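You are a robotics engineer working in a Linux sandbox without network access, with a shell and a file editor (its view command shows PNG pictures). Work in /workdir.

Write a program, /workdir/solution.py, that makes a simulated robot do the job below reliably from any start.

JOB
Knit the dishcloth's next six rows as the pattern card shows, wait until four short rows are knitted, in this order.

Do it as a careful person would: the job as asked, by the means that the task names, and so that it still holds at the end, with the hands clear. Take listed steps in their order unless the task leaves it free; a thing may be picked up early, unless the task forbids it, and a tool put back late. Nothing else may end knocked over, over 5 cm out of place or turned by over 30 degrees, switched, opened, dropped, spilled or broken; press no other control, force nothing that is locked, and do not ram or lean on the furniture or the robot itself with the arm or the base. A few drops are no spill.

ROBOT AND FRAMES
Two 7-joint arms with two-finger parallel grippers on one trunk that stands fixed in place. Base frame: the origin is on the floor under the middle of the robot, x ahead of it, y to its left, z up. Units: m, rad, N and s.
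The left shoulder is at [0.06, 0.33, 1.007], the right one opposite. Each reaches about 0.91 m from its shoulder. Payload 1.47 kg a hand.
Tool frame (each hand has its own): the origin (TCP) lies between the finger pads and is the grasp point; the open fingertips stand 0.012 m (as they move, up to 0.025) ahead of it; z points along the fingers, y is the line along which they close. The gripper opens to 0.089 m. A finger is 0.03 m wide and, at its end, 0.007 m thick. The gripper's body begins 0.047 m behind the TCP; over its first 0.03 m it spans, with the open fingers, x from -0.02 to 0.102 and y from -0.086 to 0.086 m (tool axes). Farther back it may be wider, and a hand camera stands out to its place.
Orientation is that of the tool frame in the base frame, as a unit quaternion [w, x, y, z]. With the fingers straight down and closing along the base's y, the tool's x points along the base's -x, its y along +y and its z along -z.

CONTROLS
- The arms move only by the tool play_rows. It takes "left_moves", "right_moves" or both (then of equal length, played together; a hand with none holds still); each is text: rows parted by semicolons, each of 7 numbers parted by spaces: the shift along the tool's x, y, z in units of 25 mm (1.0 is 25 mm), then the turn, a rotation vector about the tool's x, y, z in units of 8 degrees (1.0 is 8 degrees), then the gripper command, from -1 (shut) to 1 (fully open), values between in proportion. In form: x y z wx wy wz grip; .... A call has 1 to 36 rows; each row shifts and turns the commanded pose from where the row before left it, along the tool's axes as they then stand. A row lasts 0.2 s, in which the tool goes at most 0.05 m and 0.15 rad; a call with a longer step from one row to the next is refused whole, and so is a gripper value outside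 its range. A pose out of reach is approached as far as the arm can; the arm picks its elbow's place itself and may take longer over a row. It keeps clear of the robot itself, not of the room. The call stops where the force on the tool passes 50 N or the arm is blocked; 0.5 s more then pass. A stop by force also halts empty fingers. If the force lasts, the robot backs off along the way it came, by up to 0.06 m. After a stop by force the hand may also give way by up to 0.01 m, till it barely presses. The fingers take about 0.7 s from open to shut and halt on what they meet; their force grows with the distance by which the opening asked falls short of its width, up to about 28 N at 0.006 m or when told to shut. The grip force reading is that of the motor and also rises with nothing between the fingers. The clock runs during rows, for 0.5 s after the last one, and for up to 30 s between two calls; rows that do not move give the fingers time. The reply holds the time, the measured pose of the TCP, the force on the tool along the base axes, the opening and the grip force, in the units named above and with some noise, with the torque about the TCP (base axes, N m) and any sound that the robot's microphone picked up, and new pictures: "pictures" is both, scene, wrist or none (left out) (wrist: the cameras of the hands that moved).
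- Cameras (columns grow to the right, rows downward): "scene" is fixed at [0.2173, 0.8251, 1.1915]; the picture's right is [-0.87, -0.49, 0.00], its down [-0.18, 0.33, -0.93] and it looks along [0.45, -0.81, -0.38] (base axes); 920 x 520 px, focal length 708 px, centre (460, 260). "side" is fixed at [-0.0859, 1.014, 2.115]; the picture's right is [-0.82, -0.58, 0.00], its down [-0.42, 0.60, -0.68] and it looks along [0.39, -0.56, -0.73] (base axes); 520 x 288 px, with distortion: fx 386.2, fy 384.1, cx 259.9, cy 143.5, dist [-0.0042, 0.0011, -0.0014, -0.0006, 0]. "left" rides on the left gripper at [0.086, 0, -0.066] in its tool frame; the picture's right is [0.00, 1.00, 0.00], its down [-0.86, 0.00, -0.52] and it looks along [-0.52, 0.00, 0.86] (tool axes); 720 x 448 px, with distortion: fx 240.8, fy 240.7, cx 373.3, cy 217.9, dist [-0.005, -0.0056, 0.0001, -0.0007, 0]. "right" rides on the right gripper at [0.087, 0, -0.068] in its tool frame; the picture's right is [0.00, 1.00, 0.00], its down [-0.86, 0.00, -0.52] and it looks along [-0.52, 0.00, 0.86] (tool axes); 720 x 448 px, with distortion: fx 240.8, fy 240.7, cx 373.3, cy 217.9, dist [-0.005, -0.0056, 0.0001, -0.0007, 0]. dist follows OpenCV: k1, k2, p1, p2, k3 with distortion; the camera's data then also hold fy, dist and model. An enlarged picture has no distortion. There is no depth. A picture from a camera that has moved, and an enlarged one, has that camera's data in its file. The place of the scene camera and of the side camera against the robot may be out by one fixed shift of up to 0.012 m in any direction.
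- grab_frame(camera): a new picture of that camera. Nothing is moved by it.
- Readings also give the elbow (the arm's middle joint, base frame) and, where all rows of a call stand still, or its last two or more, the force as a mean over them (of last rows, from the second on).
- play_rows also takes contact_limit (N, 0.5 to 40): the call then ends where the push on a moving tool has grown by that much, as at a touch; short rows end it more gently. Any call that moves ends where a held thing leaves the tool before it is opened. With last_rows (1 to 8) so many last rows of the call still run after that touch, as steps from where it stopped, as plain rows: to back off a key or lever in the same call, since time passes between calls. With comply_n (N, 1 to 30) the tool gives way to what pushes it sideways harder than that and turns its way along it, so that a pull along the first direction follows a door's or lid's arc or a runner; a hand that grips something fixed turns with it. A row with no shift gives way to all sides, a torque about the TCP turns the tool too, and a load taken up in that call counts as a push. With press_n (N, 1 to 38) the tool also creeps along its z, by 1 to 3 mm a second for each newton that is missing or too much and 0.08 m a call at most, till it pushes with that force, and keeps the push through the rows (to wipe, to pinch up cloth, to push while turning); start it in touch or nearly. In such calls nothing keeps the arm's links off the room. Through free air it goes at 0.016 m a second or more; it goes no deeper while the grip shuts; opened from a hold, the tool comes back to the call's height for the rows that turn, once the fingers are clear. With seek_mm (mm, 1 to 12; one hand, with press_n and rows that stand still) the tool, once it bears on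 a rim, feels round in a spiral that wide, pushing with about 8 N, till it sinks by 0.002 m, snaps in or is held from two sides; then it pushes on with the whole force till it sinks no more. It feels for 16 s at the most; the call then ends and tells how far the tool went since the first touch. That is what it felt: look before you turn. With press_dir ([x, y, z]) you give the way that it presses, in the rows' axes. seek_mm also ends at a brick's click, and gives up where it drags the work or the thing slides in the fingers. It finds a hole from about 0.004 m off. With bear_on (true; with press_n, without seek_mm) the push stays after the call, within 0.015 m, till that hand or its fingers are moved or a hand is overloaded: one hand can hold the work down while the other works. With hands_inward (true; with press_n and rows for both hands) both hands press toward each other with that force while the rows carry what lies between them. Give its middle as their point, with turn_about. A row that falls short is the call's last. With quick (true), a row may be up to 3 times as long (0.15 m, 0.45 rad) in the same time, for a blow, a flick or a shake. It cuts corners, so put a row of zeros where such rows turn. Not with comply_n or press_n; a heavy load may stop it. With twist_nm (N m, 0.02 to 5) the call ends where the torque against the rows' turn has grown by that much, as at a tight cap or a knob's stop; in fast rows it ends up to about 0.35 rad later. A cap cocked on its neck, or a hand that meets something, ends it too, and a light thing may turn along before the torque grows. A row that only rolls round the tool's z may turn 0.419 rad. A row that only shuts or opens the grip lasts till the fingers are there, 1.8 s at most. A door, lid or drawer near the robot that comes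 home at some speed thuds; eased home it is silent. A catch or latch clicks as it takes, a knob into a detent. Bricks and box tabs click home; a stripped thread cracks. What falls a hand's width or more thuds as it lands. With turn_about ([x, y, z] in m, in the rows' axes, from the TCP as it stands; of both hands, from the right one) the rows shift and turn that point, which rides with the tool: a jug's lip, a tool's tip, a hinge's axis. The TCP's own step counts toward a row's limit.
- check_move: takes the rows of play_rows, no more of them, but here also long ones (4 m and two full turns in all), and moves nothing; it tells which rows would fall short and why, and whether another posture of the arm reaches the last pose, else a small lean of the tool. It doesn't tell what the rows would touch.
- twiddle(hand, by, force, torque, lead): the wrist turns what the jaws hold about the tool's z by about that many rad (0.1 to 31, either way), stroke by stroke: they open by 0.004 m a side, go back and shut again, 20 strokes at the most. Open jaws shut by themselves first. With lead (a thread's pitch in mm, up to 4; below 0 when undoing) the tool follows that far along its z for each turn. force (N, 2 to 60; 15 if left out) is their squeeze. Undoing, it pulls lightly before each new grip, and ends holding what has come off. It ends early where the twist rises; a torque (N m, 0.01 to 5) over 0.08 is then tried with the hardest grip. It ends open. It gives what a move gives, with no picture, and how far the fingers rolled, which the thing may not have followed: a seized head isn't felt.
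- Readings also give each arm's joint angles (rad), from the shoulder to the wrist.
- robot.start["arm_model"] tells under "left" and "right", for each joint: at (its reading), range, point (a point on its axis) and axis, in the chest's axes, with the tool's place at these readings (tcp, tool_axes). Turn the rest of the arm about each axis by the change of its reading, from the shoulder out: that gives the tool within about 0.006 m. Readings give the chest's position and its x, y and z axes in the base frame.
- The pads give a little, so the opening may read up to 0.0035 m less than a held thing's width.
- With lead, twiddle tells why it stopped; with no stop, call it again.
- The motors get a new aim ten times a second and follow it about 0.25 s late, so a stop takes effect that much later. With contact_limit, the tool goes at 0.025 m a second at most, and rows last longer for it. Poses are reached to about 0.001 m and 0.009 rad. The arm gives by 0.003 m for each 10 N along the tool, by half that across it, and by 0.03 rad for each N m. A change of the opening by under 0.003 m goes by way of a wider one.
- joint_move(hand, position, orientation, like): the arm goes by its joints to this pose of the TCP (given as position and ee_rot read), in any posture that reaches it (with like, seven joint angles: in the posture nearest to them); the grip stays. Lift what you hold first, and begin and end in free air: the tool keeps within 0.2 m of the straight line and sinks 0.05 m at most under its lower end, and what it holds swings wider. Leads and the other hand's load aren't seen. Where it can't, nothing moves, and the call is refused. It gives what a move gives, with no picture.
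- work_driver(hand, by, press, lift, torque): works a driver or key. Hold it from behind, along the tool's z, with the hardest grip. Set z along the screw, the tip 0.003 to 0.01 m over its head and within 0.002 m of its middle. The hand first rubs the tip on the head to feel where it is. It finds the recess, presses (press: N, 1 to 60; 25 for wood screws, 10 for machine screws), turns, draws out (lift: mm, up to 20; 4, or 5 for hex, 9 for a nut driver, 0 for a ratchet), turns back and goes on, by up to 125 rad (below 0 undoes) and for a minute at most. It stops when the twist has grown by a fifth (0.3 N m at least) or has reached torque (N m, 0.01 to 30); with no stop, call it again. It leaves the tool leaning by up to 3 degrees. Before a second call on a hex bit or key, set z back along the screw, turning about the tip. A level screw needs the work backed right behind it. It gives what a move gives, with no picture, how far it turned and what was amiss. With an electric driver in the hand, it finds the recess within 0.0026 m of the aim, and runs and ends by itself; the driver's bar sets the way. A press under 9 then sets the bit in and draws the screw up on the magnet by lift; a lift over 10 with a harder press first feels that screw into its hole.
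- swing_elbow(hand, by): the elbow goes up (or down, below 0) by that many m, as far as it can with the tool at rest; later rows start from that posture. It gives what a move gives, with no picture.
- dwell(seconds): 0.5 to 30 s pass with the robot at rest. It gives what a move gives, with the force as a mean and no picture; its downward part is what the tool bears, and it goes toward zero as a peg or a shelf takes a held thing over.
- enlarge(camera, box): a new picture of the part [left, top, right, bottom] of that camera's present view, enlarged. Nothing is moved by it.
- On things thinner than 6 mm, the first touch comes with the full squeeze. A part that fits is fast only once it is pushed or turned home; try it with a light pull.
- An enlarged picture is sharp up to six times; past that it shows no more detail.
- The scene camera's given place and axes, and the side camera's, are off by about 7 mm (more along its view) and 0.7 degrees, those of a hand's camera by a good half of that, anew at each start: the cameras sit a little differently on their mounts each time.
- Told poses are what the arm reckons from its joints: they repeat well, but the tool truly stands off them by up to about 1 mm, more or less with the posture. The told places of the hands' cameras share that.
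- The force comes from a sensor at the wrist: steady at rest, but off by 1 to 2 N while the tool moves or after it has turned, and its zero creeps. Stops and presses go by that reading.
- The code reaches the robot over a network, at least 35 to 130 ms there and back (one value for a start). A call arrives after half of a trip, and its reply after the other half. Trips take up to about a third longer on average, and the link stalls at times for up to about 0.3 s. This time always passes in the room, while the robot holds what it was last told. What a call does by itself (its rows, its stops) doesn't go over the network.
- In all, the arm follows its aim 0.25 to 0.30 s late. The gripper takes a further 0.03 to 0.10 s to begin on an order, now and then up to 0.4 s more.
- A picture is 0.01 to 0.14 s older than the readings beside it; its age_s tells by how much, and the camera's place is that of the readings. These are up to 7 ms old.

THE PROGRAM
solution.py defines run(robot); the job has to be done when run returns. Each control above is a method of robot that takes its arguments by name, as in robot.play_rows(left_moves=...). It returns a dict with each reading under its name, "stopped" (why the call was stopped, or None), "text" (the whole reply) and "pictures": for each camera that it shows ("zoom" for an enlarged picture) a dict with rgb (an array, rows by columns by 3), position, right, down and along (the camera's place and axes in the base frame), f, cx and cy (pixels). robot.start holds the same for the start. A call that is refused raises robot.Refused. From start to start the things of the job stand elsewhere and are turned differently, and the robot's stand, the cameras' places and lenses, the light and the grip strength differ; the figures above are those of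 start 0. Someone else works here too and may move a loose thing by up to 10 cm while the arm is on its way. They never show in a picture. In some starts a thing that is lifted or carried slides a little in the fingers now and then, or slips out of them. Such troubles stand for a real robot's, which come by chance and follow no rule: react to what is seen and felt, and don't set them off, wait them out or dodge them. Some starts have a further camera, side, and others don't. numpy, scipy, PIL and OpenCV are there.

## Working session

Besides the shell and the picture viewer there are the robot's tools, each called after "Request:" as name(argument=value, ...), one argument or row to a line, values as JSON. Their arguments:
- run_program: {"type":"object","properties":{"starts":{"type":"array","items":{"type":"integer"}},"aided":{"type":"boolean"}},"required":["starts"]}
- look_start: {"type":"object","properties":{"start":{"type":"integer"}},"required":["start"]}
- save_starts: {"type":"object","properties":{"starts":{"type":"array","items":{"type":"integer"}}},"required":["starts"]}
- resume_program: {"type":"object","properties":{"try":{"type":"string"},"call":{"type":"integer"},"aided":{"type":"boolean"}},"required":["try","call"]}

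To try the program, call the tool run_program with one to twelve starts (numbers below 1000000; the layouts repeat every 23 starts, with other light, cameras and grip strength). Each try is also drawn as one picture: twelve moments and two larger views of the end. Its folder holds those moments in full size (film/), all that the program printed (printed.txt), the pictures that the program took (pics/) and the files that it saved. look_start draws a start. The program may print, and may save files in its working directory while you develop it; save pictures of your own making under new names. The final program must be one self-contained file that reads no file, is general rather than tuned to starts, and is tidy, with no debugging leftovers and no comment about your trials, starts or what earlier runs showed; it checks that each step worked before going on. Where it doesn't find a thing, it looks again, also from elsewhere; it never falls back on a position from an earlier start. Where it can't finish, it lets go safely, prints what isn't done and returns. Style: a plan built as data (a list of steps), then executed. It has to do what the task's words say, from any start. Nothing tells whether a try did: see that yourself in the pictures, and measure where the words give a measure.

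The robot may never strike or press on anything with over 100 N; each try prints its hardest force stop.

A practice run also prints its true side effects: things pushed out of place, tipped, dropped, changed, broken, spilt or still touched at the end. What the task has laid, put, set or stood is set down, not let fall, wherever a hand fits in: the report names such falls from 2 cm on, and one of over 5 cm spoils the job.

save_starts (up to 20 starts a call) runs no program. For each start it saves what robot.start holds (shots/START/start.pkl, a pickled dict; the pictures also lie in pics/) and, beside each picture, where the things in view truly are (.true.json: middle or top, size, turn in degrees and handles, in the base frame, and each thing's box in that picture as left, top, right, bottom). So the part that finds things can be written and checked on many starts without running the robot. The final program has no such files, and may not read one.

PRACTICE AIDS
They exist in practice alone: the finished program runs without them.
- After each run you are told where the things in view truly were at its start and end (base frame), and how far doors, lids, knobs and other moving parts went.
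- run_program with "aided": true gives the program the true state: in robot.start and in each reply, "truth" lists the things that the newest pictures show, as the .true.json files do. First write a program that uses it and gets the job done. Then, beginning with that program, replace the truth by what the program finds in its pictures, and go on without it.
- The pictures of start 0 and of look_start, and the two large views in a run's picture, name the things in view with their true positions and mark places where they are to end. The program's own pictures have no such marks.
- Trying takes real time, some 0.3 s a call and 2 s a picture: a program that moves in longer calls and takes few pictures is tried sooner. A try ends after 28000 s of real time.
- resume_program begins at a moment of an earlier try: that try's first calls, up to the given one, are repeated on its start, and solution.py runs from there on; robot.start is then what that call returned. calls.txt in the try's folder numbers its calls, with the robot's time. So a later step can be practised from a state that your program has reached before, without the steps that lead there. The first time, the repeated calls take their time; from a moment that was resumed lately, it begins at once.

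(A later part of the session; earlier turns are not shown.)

Request:
run_program(
  starts=[2,4,24,33],
  aided=true,
)

```text
start 2: the program ran to its end; ended at 377 s after 132 calls; force stops 0; side effects: none; picture: runs/014_start2/film.png
truly, at the start (base frame, m): knitting machine middle [0.625, 0.1, 0.736], turned -90.0 degrees; twenty-eighth right needle middle [0.656, -0.079, 0.795], slid to 0.0 (shut 0.0, open 0.07); twenty-seventh right needle middle [0.656, -0.072, 0.795], slid to 0.0 (shut 0.0, open 0.07); twenty-ninth right needle middle [0.656, -0.085, 0.795], slid to 0.0 (shut 0.0, open 0.07); twenty-sixth right needle middle [0.656, -0.066, 0.795], slid to 0.0 (shut 0.0, open 0.07); thirtieth right needle middle [0.656, -0.092, 0.795], slid to 0.0 (shut 0.0, open 0.07); twenty-fifth right needle middle [0.656, -0.059, 0.795], slid to 0.0 (shut 0.0, open 0.07); thirty-first right needle middle [0.656, -0.098, 0.795], slid to 0.0 (shut 0.0, open 0.07); twenty-fourth right needle middle [0.656, -0.053, 0.795], slid to 0.0 (shut 0.0, open 0.07); thirty-second right needle middle [0.656, -0.105, 0.795], slid to 0.0 (shut 0.0, open 0.07); twenty-third right needle middle [0.656, -0.046, 0.795], slid to 0.0 (shut 0.0, open 0.07); thirty-third right needle middle [0.656, -0.111, 0.795], slid to 0.0 (shut 0.0, open 0.07); twenty-second right needle middle [0.656, -0.04, 0.795], slid to 0.0 (shut 0.0, open 0.07); thirty-fourth right needle middle [0.656, -0.118, 0.795], slid to 0.0 (shut 0.0, open 0.07); twenty-first right needle middle [0.656, -0.033, 0.795], slid to 0.0 (shut 0.0, open 0.07); thirty-fifth right needle middle [0.656, -0.124, 0.795], slid to 0.0 (shut 0.0, open 0.07)
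truly, at the end (base frame, m): knitting machine middle [0.625, 0.1, 0.736], turned -90.0 degrees; stitch dial middle [0.601, 0.376, 0.834], turned to 120.0 degrees (shut 0.0, open 240.0); carriage middle [0.594, 0.376, 0.813], slid to -0.2764 (shut -0.44, open 0.44); carriage handle middle [0.637, 0.376, 0.861], turned to 0.0 degrees (shut 0.0, open 80.0); left hold lever middle [0.637, 0.455, 0.805], slid to 0.0 (shut 0.0, open 0.013); left slip lever middle [0.663, 0.475, 0.816], slid to 0.0 (shut 0.0, open 0.013); sixty-first left needle middle [0.656, 0.493, 0.795], slid to 0.0 (shut 0.0, open 0.07); sixtieth left needle middle [0.656, 0.487, 0.795], slid to 0.0 (shut 0.0, open 0.07); sixty-second left needle middle [0.656, 0.5, 0.795], slid to 0.0 (shut 0.0, open 0.07); fifty-ninth left needle middle [0.656, 0.48, 0.795], slid to 0.0 (shut 0.0, open 0.07); sixty-third left needle middle [0.656, 0.506, 0.795], slid to 0.0 (shut 0.0, open 0.07); fifty-eighth left needle middle [0.656, 0.474, 0.795], slid to 0.0 (shut 0.0, open 0.07); sixty-fourth left needle middle [0.656, 0.513, 0.795], slid to 0.0 (shut 0.0, open 0.07); sixty-fifth left needle middle [0.656, 0.519, 0.795], slid to 0.0 (shut 0.0, open 0.07); sixty-sixth left needle middle [0.656, 0.526, 0.795], slid to 0.0 (shut 0.0, open 0.07); fifty-fourth right needle middle [0.656, -0.248, 0.795], slid to 0.0 (shut 0.0, open 0.07)
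truly, parts that move: twenty-eighth right needle slides from 0 (shut) to 70 (open) mm: 0 at the start, 0 to 0 on the way, 0 at the end; twenty-seventh right needle slides from 0 (shut) to 70 (open) mm: 0 at the start, 0 to 0 on the way, 0 at the end; twenty-ninth right needle slides from 0 (shut) to 70 (open) mm: 0 at the start, 0 to 0 on the way, 0 at the end; twenty-sixth right needle slides from 0 (shut) to 70 (open) mm: 0 at the start, 0 to 0 on the way, 0 at the end; thirtieth right needle slides from 0 (shut) to 70 (open) mm: 0 at the start, 0 to 0 on the way, 0 at the end; twenty-fifth right needle slides from 0 (shut) to 70 (open) mm: 0 at the start, 0 to 0 on the way, 0 at the end; thirty-first right needle slides from 0 (shut) to 70 (open) mm: 0 at the start, 0 to 0 on the way, 0 at the end; twenty-fourth right needle slides from 0 (shut) to 70 (open) mm: 0 at the start, 0 to 0 on the way, 0 at the end
Rows 30 to 35 are knitted.

start 4: the program ran to its end; ended at 379 s after 135 calls; force stops 0; side effects: none; picture: runs/014_start4/film.png
truly, at the start (base frame, m): knitting machine middle [0.575, -0.1, 0.736], turned -90.0 degrees; thirty-third right needle middle [0.605, -0.311, 0.795], slid to 0.0 (shut 0.0, open 0.07); thirty-fourth right needle middle [0.605, -0.318, 0.795], slid to 0.0 (shut 0.0, open 0.07); thirty-second right needle middle [0.605, -0.305, 0.795], slid to 0.0 (shut 0.0, open 0.07); thirty-fifth right needle middle [0.605, -0.324, 0.795], slid to 0.0 (shut 0.0, open 0.07); thirty-first right needle middle [0.605, -0.298, 0.795], slid to 0.0 (shut 0.0, open 0.07); thirty-sixth right needle middle [0.605, -0.331, 0.795], slid to 0.0 (shut 0.0, open 0.07); thirtieth right needle middle [0.605, -0.292, 0.795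], slid to 0.0 (shut 0.0, open 0.07); thirty-seventh right needle middle [0.605, -0.337, 0.795], slid to 0.0 (shut 0.0, open 0.07); twenty-ninth right needle middle [0.606, -0.285, 0.795], slid to 0.0 (shut 0.0, open 0.07); thirty-eighth right needle middle [0.605, -0.344, 0.795], slid to 0.0 (shut 0.0, open 0.07); twenty-eighth right needle middle [0.606, -0.279, 0.795], slid to 0.0 (shut 0.0, open 0.07); thirty-ninth right needle middle [0.605, -0.35, 0.795], slid to 0.0 (shut 0.0, open 0.07); twenty-seventh right needle middle [0.606, -0.272, 0.795], slid to 0.0 (shut 0.0, open 0.07); fortieth right needle middle [0.605, -0.357, 0.795], slid to 0.0 (shut 0.0, open 0.07); twenty-sixth right needle middle [0.606, -0.266, 0.795], slid to 0.0 (shut 0.0, open 0.07)
truly, at the end (base frame, m): knitting machine middle [0.575, -0.1, 0.736], turned -90.0 degrees; stitch dial middle [0.551, 0.174, 0.834], turned to 120.0 degrees (shut 0.0, open 240.0); carriage middle [0.544, 0.174, 0.813], slid to -0.2744 (shut -0.44, open 0.44); carriage handle middle [0.587, 0.174, 0.861], turned to 0.0 degrees (shut 0.0, open 80.0); left hold lever middle [0.587, 0.253, 0.805], slid to 0.0 (shut 0.0, open 0.013); left slip lever middle [0.613, 0.273, 0.816], slid to 0.0 (shut 0.0, open 0.013); fifty-fourth right needle middle [0.605, -0.448, 0.795], slid to 0.0 (shut 0.0, open 0.07); fifty-fifth right needle middle [0.605, -0.454, 0.795], slid to 0.0 (shut 0.0, open 0.07); fifty-third right needle middle [0.605, -0.441, 0.795], slid to 0.0 (shut 0.0, open 0.07); fifty-sixth right needle middle [0.605, -0.461, 0.795], slid to 0.0 (shut 0.0, open 0.07); fifty-second right needle middle [0.605, -0.435, 0.795], slid to 0.0 (shut 0.0, open 0.07); fifty-seventh right needle middle [0.605,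 -0.467, 0.795], slid to 0.0 (shut 0.0, open 0.07); fifty-first right needle middle [0.605, -0.428, 0.795], slid to 0.0 (shut 0.0, open 0.07); fifty-eighth right needle middle [0.605, -0.474, 0.795], slid to 0.0 (shut 0.0, open 0.07); fiftieth right needle middle [0.605, -0.422, 0.795], slid to 0.0 (shut 0.0, open 0.07); fifty-ninth right needle middle [0.605, -0.48, 0.795], slid to 0.0 (shut 0.0, open 0.07)
truly, parts that move: thirty-third right needle slides from 0 (shut) to 70 (open) mm: 0 at the start, 0 to 0 on the way, 0 at the end; thirty-fourth right needle slides from 0 (shut) to 70 (open) mm: 0 at the start, 0 to 0 on the way, 0 at the end; thirty-second right needle slides from 0 (shut) to 70 (open) mm: 0 at the start, 0 to 0 on the way, 0 at the end; thirty-fifth right needle slides from 0 (shut) to 70 (open) mm: 0 at the start, 0 to 0 on the way, 0 at the end; thirty-first right needle slides from 0 (shut) to 70 (open) mm: 0 at the start, 0 to 0 on the way, 0 at the end; thirty-sixth right needle slides from 0 (shut) to 70 (open) mm: 0 at the start, 0 to 0 on the way, 0 at the end; thirtieth right needle slides from 0 (shut) to 70 (open) mm: 0 at the start, 0 to 0 on the way, 0 at the end; thirty-seventh right needle slides from 0 (shut) to 70 (open) mm: 0 at the start, 0 to 0 on the way, 0 at the end
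Rows 30 to 35 are knitted.

start 24: the program ran to its end; ended at 380 s after 134 calls; force stops 0; side effects: comb clip on the floor; picture: runs/014_start24/film.png
truly, at the start (base frame, m): knitting machine middle [0.575, 0.0, 0.736], turned -90.0 degrees; forty-fifth right needle middle [0.605, -0.289, 0.795], slid to 0.0 (shut 0.0, open 0.07); forty-fourth right needle middle [0.606, -0.283, 0.795], slid to 0.0 (shut 0.0, open 0.07); forty-sixth right needle middle [0.605, -0.296, 0.795], slid to 0.0 (shut 0.0, open 0.07); forty-third right needle middle [0.606, -0.276, 0.795], slid to 0.0 (shut 0.0, open 0.07); forty-seventh right needle middle [0.605, -0.302, 0.795], slid to 0.0 (shut 0.0, open 0.07); forty-second right needle middle [0.606, -0.27, 0.795], slid to 0.0 (shut 0.0, open 0.07); forty-eighth right needle middle [0.605, -0.309, 0.795], slid to 0.0 (shut 0.0, open 0.07); forty-first right needle middle [0.606, -0.263, 0.795], slid to 0.0 (shut 0.0, open 0.07); forty-ninth right needle middle [0.605, -0.315, 0.795], slid to 0.0 (shut 0.0, open 0.07); fortieth right needle middle [0.606, -0.257, 0.795], slid to 0.0 (shut 0.0, open 0.07); fiftieth right needle middle [0.605, -0.322, 0.795], slid to 0.0 (shut 0.0, open 0.07); thirty-ninth right needle middle [0.606, -0.25, 0.795], slid to 0.0 (shut 0.0, open 0.07); fifty-first right needle middle [0.605, -0.328, 0.795], slid to 0.0 (shut 0.0, open 0.07); thirty-eighth right needle middle [0.606, -0.244, 0.795], slid to 0.0 (shut 0.0, open 0.07); fifty-second right needle middle [0.605, -0.335, 0.795], slid to 0.0 (shut 0.0, open 0.07)
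truly, at the end (base frame, m): knitting machine middle [0.575, 0.0, 0.736], turned -90.0 degrees; stitch dial middle [0.551, 0.276, 0.834], turned to 120.0 degrees (shut 0.0, open 240.0); carriage middle [0.544, 0.276, 0.813], slid to -0.2762 (shut -0.44, open 0.44); carriage handle middle [0.587, 0.276, 0.861], turned to 0.0 degrees (shut 0.0, open 80.0); left hold lever middle [0.587, 0.355, 0.805], slid to 0.0 (shut 0.0, open 0.013); left slip lever middle [0.613, 0.375, 0.816], slid to 0.0 (shut 0.0, open 0.013); fifty-fourth right needle middle [0.605, -0.348, 0.795], slid to 0.0 (shut 0.0, open 0.07); fifty-fifth right needle middle [0.605, -0.354, 0.795], slid to 0.0 (shut 0.0, open 0.07); fifty-third right needle middle [0.605, -0.341, 0.795], slid to 0.0 (shut 0.0, open 0.07); fifty-sixth right needle middle [0.605, -0.361, 0.795], slid to 0.0 (shut 0.0, open 0.07); fifty-second right needle middle [0.605, -0.335, 0.795], slid to 0.0 (shut 0.0, open 0.07); fifty-seventh right needle middle [0.605, -0.367, 0.795], slid to 0.0 (shut 0.0, open 0.07); fifty-first right needle middle [0.605, -0.328, 0.795], slid to 0.0 (shut 0.0, open 0.07); fifty-eighth right needle middle [0.605, -0.374, 0.795], slid to 0.0 (shut 0.0, open 0.07); fiftieth right needle middle [0.605, -0.322, 0.795], slid to 0.0 (shut 0.0, open 0.07); fifty-ninth right needle middle [0.605, -0.38, 0.795], slid to 0.0 (shut 0.0, open 0.07)
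truly, parts that move: forty-fifth right needle slides from 0 (shut) to 70 (open) mm: 0 at the start, 0 to 0 on the way, 0 at the end; forty-fourth right needle slides from 0 (shut) to 70 (open) mm: 0 at the start, 0 to 0 on the way, 0 at the end; forty-sixth right needle slides from 0 (shut) to 70 (open) mm: 0 at the start, 0 to 0 on the way, 0 at the end; forty-third right needle slides from 0 (shut) to 70 (open) mm: 0 at the start, 0 to 0 on the way, 0 at the end; forty-seventh right needle slides from 0 (shut) to 70 (open) mm: 0 at the start, 0 to 0 on the way, 0 at the end; forty-second right needle slides from 0 (shut) to 70 (open) mm: 0 at the start, 0 to 0 on the way, 0 at the end; forty-eighth right needle slides from 0 (shut) to 70 (open) mm: 0 at the start, 0 to 0 on the way, 0 at the end; forty-first right needle slides from 0 (shut) to 70 (open) mm: 0 at the start, 0 to 0 on the way, 0 at the end
Rows 30 to 35 are knitted.

start 33: the program ran to its end; ended at 372 s after 132 calls; force stops 0; side effects: none; picture: runs/014_start33/film.png
truly, at the start (base frame, m): knitting machine middle [0.675, 0.05, 0.736], turned -90.0 degrees; stitch dial middle [0.651, 0.326, 0.834], turned to 120.0 degrees (shut 0.0, open 240.0); twenty-ninth right needle middle [0.706, -0.135, 0.795], slid to 0.0 (shut 0.0, open 0.07); thirty-first right needle middle [0.706, -0.148, 0.795], slid to 0.0 (shut 0.0, open 0.07); twenty-eighth right needle middle [0.706, -0.129, 0.795], slid to 0.0 (shut 0.0, open 0.07); twenty-seventh right needle middle [0.706, -0.122, 0.795], slid to 0.0 (shut 0.0, open 0.07); thirty-third right needle middle [0.706, -0.161, 0.795], slid to 0.0 (shut 0.0, open 0.07); thirty-fifth right needle middle [0.706, -0.174, 0.795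], slid to 0.0 (shut 0.0, open 0.07); twenty-fourth right needle middle [0.706, -0.103, 0.795], slid to 0.0 (shut 0.0, open 0.07); thirty-sixth right needle middle [0.706, -0.181, 0.795], slid to 0.0 (shut 0.0, open 0.07); carriage handle middle [0.687, 0.326, 0.861], turned to 0.0 degrees (shut 0.0, open 80.0); carriage middle [0.644, 0.326, 0.813], slid to -0.276 (shut -0.44, open 0.44); first left needle middle [0.636, 0.053, 0.795], slid to 0.0695 (shut 0.0, open 0.07); second left needle middle [0.636, 0.06, 0.795], slid to 0.0695 (shut 0.0, open 0.07); third left needle middle [0.636, 0.066, 0.795], slid to 0.0695 (shut 0.0, open 0.07); fourteenth left needle middle [0.636, 0.138, 0.795], slid to 0.0695 (shut 0.0, open 0.07)
truly, at the end (base frame, m): knitting machine middle [0.675, 0.05, 0.736], turned -90.0 degrees; stitch dial middle [0.651, 0.326, 0.834], turned to 120.0 degrees (shut 0.0, open 240.0); carriage middle [0.644, 0.326, 0.813], slid to -0.2763 (shut -0.44, open 0.44); carriage handle middle [0.687, 0.326, 0.861], turned to 0.0 degrees (shut 0.0, open 80.0); left hold lever middle [0.687, 0.405, 0.805], slid to 0.0 (shut 0.0, open 0.013); left slip lever middle [0.713, 0.425, 0.816], slid to 0.0 (shut 0.0, open 0.013); sixty-first left needle middle [0.706, 0.443, 0.795], slid to 0.0 (shut 0.0, open 0.07); sixtieth left needle middle [0.706, 0.437, 0.795], slid to 0.0 (shut 0.0, open 0.07); sixty-second left needle middle [0.706, 0.45, 0.795], slid to 0.0 (shut 0.0, open 0.07); fifty-ninth left needle middle [0.706, 0.43, 0.795], slid to 0.0 (shut 0.0, open 0.07); sixty-third left needle middle [0.706, 0.456, 0.795], slid to 0.0 (shut 0.0, open 0.07); fifty-eighth left needle middle [0.706, 0.424, 0.795], slid to 0.0 (shut 0.0, open 0.07); sixty-fourth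 left needle middle [0.706, 0.463, 0.795], slid to 0.0 (shut 0.0, open 0.07); sixty-fifth left needle middle [0.706, 0.469, 0.795], slid to 0.0 (shut 0.0, open 0.07); fifty-fourth right needle middle [0.705, -0.298, 0.795], slid to 0.0 (shut 0.0, open 0.07); fifty-fifth right needle middle [0.705, -0.304, 0.795], slid to 0.0 (shut 0.0, open 0.07)
truly, parts that move: stitch dial turns from 0 (shut) to 240 (open) degrees: 120 at the start, 120 to 120 on the way, 120 at the end; twenty-ninth right needle slides from 0 (shut) to 70 (open) mm: 0 at the start, 0 to 0 on the way, 0 at the end; thirty-first right needle slides from 0 (shut) to 70 (open) mm: 0 at the start, 0 to 0 on the way, 0 at the end; twenty-eighth right needle slides from 0 (shut) to 70 (open) mm: 0 at the start, 0 to 0 on the way, 0 at the end; twenty-seventh right needle slides from 0 (shut) to 70 (open) mm: 0 at the start, 0 to 0 on the way, 0 at the end; thirty-third right needle slides from 0 (shut) to 70 (open) mm: 0 at the start, 0 to 0 on the way, 0 at the end; thirty-fifth right needle slides from 0 (shut) to 70 (open) mm: 0 at the start, 0 to 0 on the way, 0 at the end; twenty-fourth right needle slides from 0 (shut) to 70 (open) mm: 0 at the start, 0 to 0 on the way, 0 at the end
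Rows 30 to 35 are knitted.
```

```bash
cd /workdir; ls runs | tail -20; cat dev/main.py
```

```text
005_start3
006_start3
007_start3
008_start3
009_start3
010_start3
011_start3
012_start0
013_start0
013_start24
013_start25
013_start27
013_start28
013_start3
013_start30
013_start33
014_start2
014_start24
014_start33
014_start4
"""Knit rows 30 to 35 of the round dishcloth on the flat-bed machine.

The machine is found with the hand cameras. Its parts are described in the bed's
frame: x towards the back rail, y to the left, z up, with the origin at the zero
of the needle scale, on the line of the caps of needles that are fully out.
Needle 1 is the first one left of that zero.
"""
from contextlib import suppress
from itertools import combinations, product

import cv2
import numpy as np
from scipy import ndimage
from scipy.optimize import least_squares
from scipy.spatial.transform import Rotation

PLAN = [
    ("find the machine", "find_machine", {}),
    ("last needle out", "needles_out", {"count": 1}),
    ("right hold lever to II", "set_lever", {"mark": "II"}),
    ("knit across, row 30", "knit", {"way": "across", "row": 30}),
    ("knit back, row 31", "knit", {"way": "back", "row": 31}),
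    ("right hold lever to I", "set_lever", {"mark": "I"}),
    ("two needles out at the right", "needles_out", {"count": 2}),
    ("knit across, short row 32", "knit", {"way": "across", "row": 32}),
    ("knit back, short row 33", "knit", {"way": "back", "row": 33}),
    ("two more needles out at the right", "needles_out", {"count": 2}),
    ("knit across, short row 34", "knit", {"way": "across", "row": 34}),
    ("knit back, short row 35", "knit", {"way": "back", "row": 35}),
    ("hands clear", "clear_hands", {}),
]

# The machine's build, in metres.
PITCH = 0.0065
ROWS = {"out": 0.0, "work": 0.0473, "rest": 0.0695}
CAP_RADIUS = 0.0028
LANES = range(-5, 21)
KNITTING = np.array([-0.052, 0.060, -0.078])
DIAL_X, DIAL_Z, DIAL_RADIUS = -0.022, 0.027, 0.025
CARRIAGE_HALF = 0.092
CARRIAGE_END = {"across": -0.23, "back": 0.278}
WALL_X, WALL_Z = -0.094, 0.014
LEVER_X = {"I": 0.001, "II": -0.012}
LEVER_Z, LEVER_WIDTH = 0.017, 0.009
DIGITS = np.array([[0.101, -0.031, 0.001], [0.101, -0.048, 0.001], [0.101, -0.065, 0.001]])

# Gripper commands, and points of the fingertips in the tool's frame.
SHUT, FORK = -1.0, -0.5
FINGERS_HALF = 0.0065
TCP = np.zeros(3)
TOE = np.array([0.015, 0.0, 0.025])
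HEEL = np.array([-0.015, 0.0, 0.025])

EASY_POSTURE = [0.5, 0.2, -0.2, 2.0, 0.0, 0.7, -2.3]
TRIES = 3


class Unfinished(Exception):
    """A step could not be done or confirmed."""


def attitude(yaw=0, lean=0, side=0):
    """Fingers down, turned by yaw, then pointing ahead by lean and to the left by side (degrees)."""
    return Rotation.from_euler("zxy", [yaw, side, -lean], degrees=True) * Rotation.from_euler("y", np.pi)


# Poses of a hand: where it searches from (base frame), looks from and waits (bed's frame).
SEARCH_POSES = [([0.38, 0.18, 1.0], 15), ([0.38, 0.30, 0.98], 22), ([0.34, 0.14, 1.06], 15)]
FAR_LOOKS = [([-0.12, 0.05, 0.18], attitude(0, 25)), ([-0.10, 0.02, 0.15], attitude(0, 27))]
CLOSE_LOOKS = [([0.0, 0.05, 0.07], attitude(0, 27, 24)), ([0.02, 0.06, 0.09], attitude(52, 28, -4))]
LOOKS = [([-0.06, 0.05, 0.14], attitude(0, 24)), ([-0.04, 0.02, 0.12], attitude(0, 25)),
         ([-0.08, 0.07, 0.15], attitude(10, 26))]
FREE_X, FREE_Z = -0.15, 0.14
GATE = ([FREE_X, 0.08, FREE_Z], attitude(15, 10))
PARK = {"left": ([FREE_X, 0.39, FREE_Z], attitude(55, 5)), "right": ([FREE_X, -0.35, FREE_Z], attitude(-55, 5))}


class Frame:
    """A level frame, given in the base frame."""

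    def __init__(self, origin=(0, 0, 0), yaw=0.0):
        self.origin, self.yaw = np.array(origin, float), yaw
        self.turn = Rotation.from_euler("z", yaw)

    def to_base(self, points):
        return self.turn.apply(points) + self.origin

    def from_base(self, points):
        return self.turn.inv().apply(points - self.origin)

    def shifted(self, shift, yaw=0.0):
        return Frame(self.to_base(shift), self.yaw + yaw)


class View:
    """A picture with its camera placed in a frame; mount corrects the camera's told place and axes."""

    def __init__(self, picture, frame, mount=np.zeros(6)):
        axes = Rotation.from_matrix(np.column_stack([picture[k] for k in ("right", "down", "along")]))
        self.picture = picture
        self.position = frame.from_base(picture["position"] + axes.apply(mount[:3]))
        self.axes = (frame.turn.inv() * axes * Rotation.from_rotvec(mount[3:])).as_matrix()
        self.focal = np.array([picture["f"], picture.get("fy", picture["f"])])
        self.centre = np.array([picture["cx"], picture["cy"]])

    def colours(self, blur=0.8):
        return cv2.GaussianBlur(np.asarray(self.picture["rgb"], np.float32), (0, 0), blur)

    def project(self, points):
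        seen = (np.asarray(points) - self.position) @ self.axes
        return self.centre + self.focal * seen[..., :2] / np.maximum(seen[..., 2:], 1e-3)

    def rays(self, pixels):
        flat = (np.asarray(pixels) - self.centre) / self.focal
        rays = np.concatenate([flat, np.ones_like(flat[..., :1])], -1) @ self.axes.T
        return rays / np.linalg.norm(rays, axis=-1, keepdims=True)

    def on_level(self, pixels, z):
        rays = self.rays(pixels)
        return self.position + rays * (z - self.position[2]) / rays[..., 2:]

    def sample(self, image, points):
        """The image's values at a grid of points; zero outside the picture."""
        pixels = self.project(points).astype(np.float32)
        return cv2.remap(image, pixels[..., 0], pixels[..., 1], cv2.INTER_LINEAR)


def grid(x, y, z):
    return np.stack(np.broadcast_arrays(x, y, z), -1)


def lane_y(lane):
    return (lane - 0.5) * PITCH


def blobs(mask, smallest, largest):
    """Centres and areas of the patches of a mask."""
    _, _, stats, centres = cv2.connectedComponentsWithStats(mask.astype(np.uint8))
    areas = stats[1:, cv2.CC_STAT_AREA]
    keep = (areas >= smallest) & (areas <= largest)
    return centres[1:][keep], areas[keep]


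def tealness(view):
    """How teal each pixel is; the most teal things in the picture come to about 1."""
    rgb = view.colours()
    teal = (rgb[..., 1:].min(-1) - rgb[..., 0]) / (rgb.max(-1) + 10)
    return teal / np.float32(max(np.percentile(teal, 99.5), 0.2))


def knitting_places(views):
    """Places within reach where two views agree on something of the knitting's blue, likeliest first."""
    def patches(view):
        r, g, b = view.colours(1.2).transpose(2, 0, 1)
        mask = (b - r > 0.3 * b + 6) & (b - g > 0.13 * b) & (g > r)
        return [(view, *patch) for patch in zip(*blobs(ndimage.binary_closing(mask, np.ones((5, 5))), 25, 3e4))]

    found = []
    for first, second in combinations([patches(view) for view in views], 2):
        for pair in product(first, second):
            across = [np.eye(3) - np.outer(view.rays(pixel), view.rays(pixel)) for view, pixel, _ in pair]
            place = np.linalg.pinv(sum(across)) @ sum(a @ seen[0].position for a, seen in zip(across, pair))
            miss = max(np.linalg.norm((view.project(place) - pixel) / view.focal) for view, pixel, _ in pair)
            if miss < 0.035 and 0.35 < place[0] < 0.75 and abs(place[1]) < 0.4 and 0.5 < place[2] < 0.95:
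                found.append((min(area / view.focal.prod() for view, _, area in pair), place))
    places = []
    for _, place in sorted(found, key=lambda item: -item[0]):
        if all(np.linalg.norm(place - other) > 0.04 for other in places):
            places.append(place)
    return places[:3]


def teal_caps(view):
    """Pixels of the teal needle caps."""
    return blobs(ndimage.binary_fill_holes(tealness(view) > 0.33), 15, 900)[0]


def nearest_sites(points):
    """For each point, the nearest place where a teal cap can stand: they alternate with white ones by tens."""
    lanes = np.array([lane_y(n) for n in range(-29, 41) if (n - 1) % 20 >= 10])
    rows = np.array(list(ROWS.values()))
    return grid(rows[np.abs(points[..., :1] - rows).argmin(-1)],
                lanes[np.abs(points[..., 1:2] - lanes).argmin(-1)], 0.0)


def match_caps(view):
    """Tell which teal cap is which: the shift and yaw of the bed in the view's frame, the sites and their pixels."""
    pixels = teal_caps(view)
    if len(pixels) < 12:
        return None
    points = view.on_level(pixels, 0.0)
    gaps = (points[:, None] - points).reshape(-1, 3)
    gaps = gaps[(np.abs(np.linalg.norm(gaps, axis=1) / PITCH - 1) < 0.35) & (gaps[:, 1] > 0)]
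    if len(gaps) < 8:
        return None
    yaw = float(np.median(np.arctan2(-gaps[:, 0], gaps[:, 1])))
    turned = Frame(yaw=yaw)
    anchors = grid(ROWS["rest"], lane_y(np.array([-1, 0, 19, 20])), 0.0)
    best_score, best = 0, None
    for z in np.arange(-0.05, 0.05, 0.001):
        points = turned.from_base(view.on_level(pixels, z))
        shifts = (points[:, None] - anchors).reshape(-1, 3)
        shifts = shifts[np.abs(shifts).max(1) < 0.064]
        placed = points - shifts[:, None]
        sites = nearest_sites(placed)
        misses = np.linalg.norm(placed - sites, axis=-1)
        scores = np.exp(-(misses / 0.0015) ** 2).sum(1)
        if scores.max(initial=0) > best_score:
            k = scores.argmax()
            near = misses[k] < 0.002
            best_score, best = scores[k], (turned.to_base(shifts[k]), yaw, sites[k][near], pixels[near])
    return best if best_score > 11 else None


def adjust(frame, sightings):
    """Fit the bed's frame and the camera's mount to caps seen from several sides; also gives the miss in pixels."""
    def misses(values):
        bed = frame.shifted(values[:3], values[3])
        return np.concatenate([(View(picture, bed, values[4:]).project(sites) - pixels).ravel()
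                               for picture, sites, pixels in sightings])

    spread = np.repeat([0.005, 0.01], 3)
    values = least_squares(lambda v: np.r_[misses(v), v[4:] / spread], np.zeros(10), loss="soft_l1", x_scale=1e-3).x
    return frame.shifted(values[:3], values[3]), values[4:], np.sqrt(np.mean(misses(values) ** 2))


def read_needles(view):
    """Which needles are fully out and which in work: their butts are bluer than the tan bed."""
    xs = np.arange(-0.004, 0.052, 0.00025)
    rgb = view.colours()
    across = np.linspace(-0.0018, 0.0018, 11)
    strips = np.array([view.sample(rgb, grid(xs[:, None], lane_y(lane) + across, 0.0)).mean(1) for lane in LANES])
    blueness = strips[..., 2] / (strips[..., :2].mean(-1) + 1)
    blueness /= np.median(blueness[:, (xs > 0.008) & (xs < 0.028)]) + 1e-6
    present = {row: blueness[:, np.abs(xs - ROWS[row] + 0.001) < 0.002].mean(1) > 1.13 for row in ("out", "work")}
    slopes = ndimage.gaussian_filter1d(blueness, 3, axis=1, order=1)
    centres = xs[slopes[:, xs < 0.015].argmin(1)] - CAP_RADIUS
    rows = np.select([present["work"], present["out"] & (centres < ROWS["out"] + 0.002)], ["work", "out"], "elsewhere")
    return dict(zip(LANES, rows.tolist()))


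def glyph(figure):
    """A dark figure as the counter prints it, at ten pixels to the millimetre."""
    ink = cv2.putText(np.zeros((120, 120), np.uint8), str(figure), (20, 100), cv2.FONT_HERSHEY_SIMPLEX, 3, 255, 9)
    left, top, width, height = cv2.boundingRect(ink)
    half = 9 if figure == 1 else 15
    ink = np.pad(cv2.resize(ink[top:top + height, left:left + width], (2 * half, 44)), [(4, 4), (18 - half,) * 2])
    return cv2.GaussianBlur(-ink.astype(np.float32), (0, 0), 3)


def read_counter(view, numbers):
    """Which of these numbers the row counter shows, or None."""
    offsets = np.arange(50, -51, -1) * 0.0001
    grey = view.colours().mean(-1)
    windows = [view.sample(grey, place + grid(0.0, offsets, offsets[:, None])) for place in DIGITS]
    fits = {number: [cv2.matchTemplate(window, glyph(int(figure)), cv2.TM_CCOEFF_NORMED).max()
                     for window, figure in zip(windows, f"{number:03d}")] for number in numbers}
    best = max(numbers, key=lambda number: sum(fits[number]))
    return best if min(fits[best]) > 0.55 else None


def read_carriage(view):
    """The carriage's place along the bed, from the teal ring round its dial, or None."""
    ys = np.arange(-0.45, 0.45, 0.0005)
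    angles = np.radians(np.arange(-70, 71, 4)) + np.arctan2(view.position[1] - ys, view.position[0] - DIAL_X)[:, None]
    teal = np.clip(tealness(view) / 0.55, 0, 1)
    ring = grid(DIAL_X + DIAL_RADIUS * np.cos(angles), ys[:, None] + DIAL_RADIUS * np.sin(angles), DIAL_Z)
    scores = np.max([view.sample(teal, ring + [0, 0, dz]).mean(1) for dz in np.linspace(-0.002, 0.002, 5)], 0)
    return float(ys[scores > 0.95 * scores.max()].mean()) if scores.max() > 0.6 else None


class Arm:
    """One arm, moved along straight lines between poses."""

    def __init__(self, robot, hand):
        self.robot, self.hand = robot, hand
        self.side = 1 if hand == "left" else -1
        self.reply = robot.start
        self.frame = Frame()
        self.grip = SHUT
        self.first_pose = self.pose()
        self.first_view = View(robot.start["pictures"][hand], Frame())

    def reading(self, name):
        return np.array(self.reply[f"{self.hand}_{name}"], float)

    def pose(self):
        return self.reading("position"), Rotation.from_quat(np.roll(self.reading("ee_rot"), -1))

    def where(self, point=TCP):
        position, turn = self.pose()
        return self.frame.from_base(position + turn.apply(point))

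    def rows(self, poses, point, step):
        position, turn = self.pose()
        rows = []
        for place, stance in poses:
            goal_turn = turn if stance is None else self.frame.turn * stance
            goal = self.frame.to_base(place) - goal_turn.apply(point)
            spin = (turn.inv() * goal_turn).as_rotvec()
            count = int(np.ceil(max(np.linalg.norm(goal - position) / step, np.linalg.norm(spin) / 0.12, 1)))
            for _ in range(count):
                rows.append(np.r_[turn.inv().apply(goal - position) / 0.025, np.degrees(spin) / 8] / count)
                turn = turn * Rotation.from_rotvec(spin / count)
            position = goal
        return rows + [np.zeros(6)] * 2

    def play(self, poses, point, step, **options):
        rows = [" ".join(f"{v:.5f}" for v in (*row, self.grip)) for row in self.rows(poses, point, step)]
        for first in range(0, len(rows), 36):
            self.reply = self.robot.play_rows(**{f"{self.hand}_moves": "; ".join(rows[first:first + 36])}, **options)
            if self.reply["stopped"]:
                break
        return self.where(point) - poses[-1][0]

    def travel(self, *poses, point=TCP):
        """Carry a point of the tool through free air."""
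        miss = np.linalg.norm(self.play(poses, point, 0.03))
        if self.reply["stopped"] or miss > 0.015:
            raise Unfinished(f"the {self.hand} hand did not get where it was sent")

    def feel(self, place, stance, point, limit, step=0.002):
        """Move slowly, stopping at a push of limit newtons; gives the point's offset from the place."""
        return self.play([(place, stance)], point, step, contact_limit=limit)

    def unwind(self):
        """In free air, bring a twisted shoulder back to the posture that reaches all along the bed."""
        if np.abs(self.reading("joint angles") - EASY_POSTURE)[[0, 2]].max() < 0.8:
            return
        with suppress(self.robot.Refused):
            self.reply = self.robot.joint_move(hand=self.hand, position=self.reading("position").tolist(),
                                               orientation=self.reading("ee_rot").tolist(), like=EASY_POSTURE)

    def zoom(self, place, half_width):
        """An enlarged picture round a place, from this hand's camera."""
        position, turn = self.pose()
        first_position, first_turn = self.first_pose
        view = self.first_view
        spot = first_position + (first_turn * turn.inv()).apply(self.frame.to_base(place) - position)
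        size = np.array(view.picture["rgb"].shape[1::-1])
        depth = (spot - view.position) @ view.axes[:, 2]
        half = size * np.clip(view.focal[0] * half_width / depth / size[0], 1 / 12, 1 / 2)
        middle = np.clip(view.project(spot), half, size - half)
        box = [int(v) for v in (*(middle - half), *(middle + half))]
        return self.robot.enlarge(camera=self.hand, box=box)["pictures"]["zoom"]


class Knitter:
    """The steps of the plan. The left hand looks and does the fine work; each hand pushes the carriage one way."""

    def __init__(self, robot):
        self.robot = robot
        self.left, self.right = Arm(robot, "left"), Arm(robot, "right")
        self.bed = None
        self.mount = np.zeros(6)
        self.needles = {}
        self.carriage = None
        self.lever = "I"

    def use_frame(self, frame):
        self.left.frame = self.right.frame = frame

    def view(self, place, half_width):
        return View(self.left.zoom(place, half_width), self.left.frame, self.mount)

    def needle_view(self, half_width=0.12):
        return self.view([0.035, 0.035, 0.0], half_width)

    def seek_knitting(self):
        """Yield places where the knitting may hang, looking from one pair of drawn-back poses after another."""
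        for (x, y, z), lean in SEARCH_POSES:
            self.use_frame(Frame())
            for arm in (self.left, self.right):
                now = arm.where()
                arm.travel(([min(now[0], x + 0.04), now[1], z], None), ([x, arm.side * y, z], attitude(0, lean)))
            yield from knitting_places([View(self.robot.grab_frame(camera=camera)["pictures"][camera], Frame())
                                        for camera in ("left", "right", "scene")])

    def sight_caps(self, pose, half_width):
        """Look at the caps from a pose and move the working frame onto them."""
        self.left.travel(pose)
        view = self.needle_view(half_width)
        match = match_caps(view)
        if match is None:
            return None
        shift, yaw, sites, pixels = match
        self.use_frame(self.left.frame.shifted(shift, yaw))
        return view.picture, sites, pixels

    def measure_bed(self, knitting):
        """Confirm from afar that the bed is over this knitting, then measure it from close by."""
        self.use_frame(Frame(knitting - KNITTING))
        self.right.travel(PARK["right"])
        self.left.travel(GATE)
        self.left.unwind()
        if not any(self.sight_caps(pose, 0.16) for pose in FAR_LOOKS):
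            return False
        for look in LOOKS:
            offset = np.subtract(look[0], LOOKS[0][0]) / 2
            poses = [(place + offset, stance) for place, stance in CLOSE_LOOKS] + [look]
            sightings = [self.sight_caps(pose, 0.125) for pose in poses]
            if all(sightings):
                bed, mount, miss = adjust(self.left.frame, sightings)
                if miss < 1.5:
                    self.bed, self.mount = bed, mount
                    self.use_frame(bed)
                    return True
        return False

    def look_round(self):
        """Bring the left hand to one looking pose after another, the nearest first."""
        for pose in sorted(LOOKS, key=lambda look: np.linalg.norm(self.left.where() - look[0]) > 0.005):
            if np.linalg.norm(self.left.where() - pose[0]) > 0.005:
                self.left.travel(pose)
            yield

    def find_carriage(self, near):
        """Find the carriage along the bed, trying first where it should be."""
        for _ in self.look_round():
            for y, half_width in [(near, 0.08), (0.3, 0.14), (0.1, 0.14), (-0.1, 0.14), (-0.3, 0.14)]:
                self.carriage = read_carriage(self.view([DIAL_X, y, DIAL_Z], half_width))
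                if self.carriage is not None:
                    return
        raise Unfinished("the carriage is not to be seen")

    def see_needles(self, good):
        """Read the needles, from further poses while the reading is not a good one."""
        for _ in self.look_round():
            self.needles = read_needles(self.needle_view())
            if good():
                return True
        return False

    def check_counter(self, row):
        readings = []
        for _ in self.look_round():
            readings.append(read_counter(self.view(DIGITS[1], 0.04), (row - 1, row)))
            if readings[-1] == row:
                return
        if None not in readings:
            raise Unfinished("the row counter did not count the row")
        print(f"The counter can't be read after row {row}; the carriage and the needles show the row is done.")

    def lanes(self, row):
        return [lane for lane in LANES if self.needles[lane] == row]

    def find_machine(self):
        if not any(self.measure_bed(place) for place in self.seek_knitting()):
            raise Unfinished("the needle bed is not to be seen")

        def one_left_in_work():
            out = self.lanes("out")
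            return out and out[-1] - out[0] + 1 == len(out) and self.lanes("work") == [out[-1] + 1]

        if not self.see_needles(one_left_in_work):
            raise Unfinished("the needles do not stand as the card's first step needs them")
        self.find_carriage(CARRIAGE_END["back"])

    def needles_out(self, count):
        """Push the rightmost working needles out to hold."""
        chosen = self.lanes("work")[:count]
        wanted = {**self.needles, **dict.fromkeys(chosen, "out")}
        if self.carriage - CARRIAGE_HALF < lane_y(chosen[-1]) + 0.07:
            raise Unfinished("the carriage is not clear at the left")
        y = np.mean([lane_y(lane) for lane in chosen])
        if wanted.get(chosen[-1] + 1) == "work":
            y = lane_y(chosen[-1]) + 0.0012 - FINGERS_HALF
        for _ in range(TRIES):
            self.push_butts(y)
            if self.see_needles(lambda: self.needles == wanted):
                return
            if any(self.needles[lane] != wanted[lane] for lane in LANES if lane not in chosen):
                raise Unfinished("another needle is out of its place")
            y += 0.001 if self.needles[chosen[-1]] != "out" else -0.001
        raise Unfinished("the needles did not come fully out")

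    def push_butts(self, y):
        """Set the shut fingertips down behind the working butts and draw them to the front."""
        arm, stance = self.left, attitude(0, 28)
        behind, front, low = ROWS["work"] + 0.008, ROWS["out"] + 0.0025, -0.0055
        arm.travel(([0.03, y, 0.03], stance), point=TOE)
        arm.feel([behind, y, 0.008], stance, TOE, 3, step=0.004)
        miss = arm.feel([behind, y, low], stance, TOE, 3)
        if abs(miss[1]) < 0.0012 and miss[2] < 0.003:
            arm.feel([front, y, low], stance, TOE, 5)
        x = min(arm.where(TOE)[0] + 0.005, behind)
        arm.travel(([x, y, low + 0.003], stance), ([x, y, 0.02], stance), ([0.0, y, 0.05], stance), point=TOE)

    def set_lever(self, mark):
        """Slide the right hold lever to a mark, with its knob between the parted fingers."""
        arm, stance = self.left, attitude(90, 10, 25)
        start, goal = LEVER_X[self.lever], LEVER_X[mark]
        way = np.sign(goal - start)
        for _ in range(TRIES):
            y = self.carriage - CARRIAGE_HALF - 0.005
            arm.grip = FORK
            arm.travel(([-0.04, 0.05, 0.07], attitude(70, 18, 10)), ([start, y - 0.025, 0.04], stance), point=HEEL)
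            play = (arm.reading("opening") - LEVER_WIDTH) / 2
            arm.feel([start, y - 0.01, 0.032], stance, HEEL, 3, step=0.004)
            done = False
            if np.linalg.norm(arm.feel([start, y, LEVER_Z], stance, HEEL, 3)) < 0.003:
                arm.feel([goal + way * (play + 0.003), y, LEVER_Z], stance, HEEL, 8, step=0.001)
                home = abs(arm.where(HEEL)[0] - way * play - goal) < 0.004
                done = home and ("click" in arm.reply["text"] or np.linalg.norm(arm.reading("contact_force")) > 2)
            x = goal if done else np.clip(arm.where(HEEL)[0], LEVER_X["II"], LEVER_X["I"])
            arm.feel([x, *arm.where(HEEL)[1:]], stance, HEEL, 8)
            arm.travel(([x, y - 0.025, 0.045], stance), point=HEEL)
            arm.grip = SHUT
            arm.travel(([-0.04, 0.05, 0.07], attitude(70, 18, 10)), point=HEEL)
            self.find_carriage(self.carriage)
            if done:
                self.lever = mark
                return
        raise Unfinished("the lever did not go to its mark")

    def knit(self, way, row):
        """Push the carriage over the needles and the row counter, then check all three."""
        goal = CARRIAGE_END[way]
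        wanted = dict(self.needles)
        if way == "across" and self.lever == "II":
            wanted.update(dict.fromkeys(self.lanes("out"), "work"))
        for _ in range(TRIES):
            self.push_carriage(goal)
            self.find_carriage(goal)
            if np.sign(goal) * (goal - self.carriage) < 0.012:
                break
        else:
            raise Unfinished("the carriage did not get to the end of the row")
        if not self.see_needles(lambda: self.needles == wanted):
            raise Unfinished("the needles do not stand as they should after the row")
        self.check_counter(row)

    def push_carriage(self, goal):
        """Push on the carriage's side wall with the shut fingers of the hand on that side."""
        arm = self.left if goal < self.carriage else self.right
        side = arm.side
        stance = attitude(65 * side, 15, -15 * side)
        corner = TOE - [0, side * FINGERS_HALF, 0]
        start = self.carriage + side * (CARRIAGE_HALF + 0.02)
        self.left.travel(GATE, PARK["left"])
        arm.travel(([WALL_X, start, 0.12], stance), point=corner)
        arm.unwind()
        arm.travel(([WALL_X, start, 0.05], stance), point=corner)
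        if np.linalg.norm(arm.feel([WALL_X, start, WALL_Z], stance, corner, 4, step=0.005)) < 0.005:
            arm.feel([WALL_X, goal + side * CARRIAGE_HALF, WALL_Z], stance, corner, 30, step=0.016)
        y = arm.where(corner)[1] + side * 0.015
        arm.travel(([WALL_X, y, WALL_Z + 0.005], stance), ([WALL_X, y, 0.06], stance), point=corner)
        if arm is self.right:
            arm.travel(([FREE_X, y - 0.05, FREE_Z], PARK["right"][1]), PARK["right"])
        self.left.travel(GATE)
        self.left.unwind()

    def clear_hands(self):
        """Lift each hand straight up, bring it in front of the bed and put it aside."""
        for arm in (self.left, self.right):
            x, y, z = arm.where()
            arm.travel(([x, y, max(z, 0.07)], None), ([min(x, FREE_X), y, FREE_Z], None), PARK[arm.hand])


def run(robot):
    knitter = Knitter(robot)
    for index, (name, action, arguments) in enumerate(PLAN):
        try:
            getattr(knitter, action)(**arguments)
        except (Unfinished, robot.Refused) as trouble:
            print(f"Stopped at '{name}': {trouble}.")
            print("Not done:", "; ".join(step[0] for step in PLAN[index:]))
            try:
                if knitter.bed is not None:
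                    knitter.clear_hands()
            except (Unfinished, robot.Refused) as further:
                print(f"The hands are not clear: {further}.")
            return
    print("Rows 30 to 35 are knitted.")
```

```bash
cd /workdir; cat dev/hooks.py; grep -n -i "thud" runs/*/log.txt | cut -c1-300; ls runs/014_start24
```

```text
# ---- development hooks (not part of the final program)
import os, pickle, time
np.set_printoptions(precision=1, suppress=True, linewidth=200)
LOG=[]
def log(*a):
    LOG.append(' '.join(str(x) for x in a)); open('log.txt','w').write('\n'.join(LOG)+'\n')
TR={}
def upd(r):
    for t in r.get('truth') or []: TR[t['name']]=t
_play=Arm.play
def play(s,poses,point,step,**o):
    m=_play(s,poses,point,step,**o); r=s.reply
    log('  ',s.hand[0],'t=%.1f'%r['time'],'feel' if o else 'go  ',np.array(poses[-1][0])*1000,'miss',m*1000,'F',s.reading('contact_force'),'q',s.reading('joint angles'),'ez %.2f'%s.reading('elbow')[2],(r['stopped'] or '')[:60],[l for l in r['text'].split('\n') if 'heard' in l] or '')
    return m
Arm.play=play
_re=Arm.unwind
def re_(s):
    z=s.reading('elbow'); p=s.where(); _re(s)
    if abs(s.reading('elbow')-z).max()>0: log('   unwind',s.hand,z*1000,s.reading('elbow')*1000,'tool moved',(s.where()-p)*1000,s.reading('joint angles'),s.reply['time'])
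Arm.unwind=re_
VIEWS=[]
_view=Knitter.view
def view(s,place,hw):
    v=_view(s,place,hw); VIEWS.append(dict(place=list(place),hw=hw,picture={k:x for k,x in v.picture.items() if k!='rgb'},origin=s.left.frame.origin,yaw=s.left.frame.yaw,mount=s.mount,step=STEP[0],png=cv2.imencode('.png',np.asarray(v.picture['rgb']))[1]))
    pickle.dump(VIEWS,open('views.pkl','wb')); return v
Knitter.view=view
def wrap(name,show):
    f=globals()[name]
    def g(*a,**k):
        r=f(*a,**k); log(name,'view',len(VIEWS)-1,None if r is None else show(r)); return r
    globals()[name]=g
wrap('knitting_places',lambda r:[p*1000 for p in r])
wrap('match_caps',lambda r:(r[0]*1000,round(np.degrees(r[1]),2),len(r[2])))
wrap('adjust',lambda r:(r[0].origin*1000,round(np.degrees(r[0].yaw),2),r[1]*1000,round(r[2],2)))
wrap('read_needles',lambda r:''.join(x[0] for x in r.values()))
wrap('read_carriage',lambda r:round(r*1000,1))
if 'read_counter' in globals(): wrap('read_counter',lambda r:r)
STEP=[0]
for a in {p[1] for p in PLAN}:
    def mk(a,f):
        def g(s,**k):
            STEP[0]+=1; t=time.time(); log('STEP',a,k); f(s,**k); log('   real %.0f s'%(time.time()-t))
        return g
    setattr(Knitter,a,mk(a,getattr(Knitter,a)))

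_knit=Knitter.knit
def knit(s,way,row):
    _knit(s,way=way,row=row)
    if row==35:
        s.left.travel(([-0.10,0.06,0.07],attitude(0,22))); s.view([-0.06,0.05,-0.02],0.075); s.left.travel(LOOKS[0])
Knitter.knit=knit
runs/014_start24/log.txt:45:   l t=93.1 feel [ -94. -138.   14.] miss [-1.5  1.   0.6] F [1.6 3.3 1.2] q [ 1.   0.4 -0.2  2.   0.1  0.3 -1.3] ez 1.25  ['heard: thud']
calls.txt
film
film.png
log.txt
pics
printed.txt
solution.py
views.pkl
```

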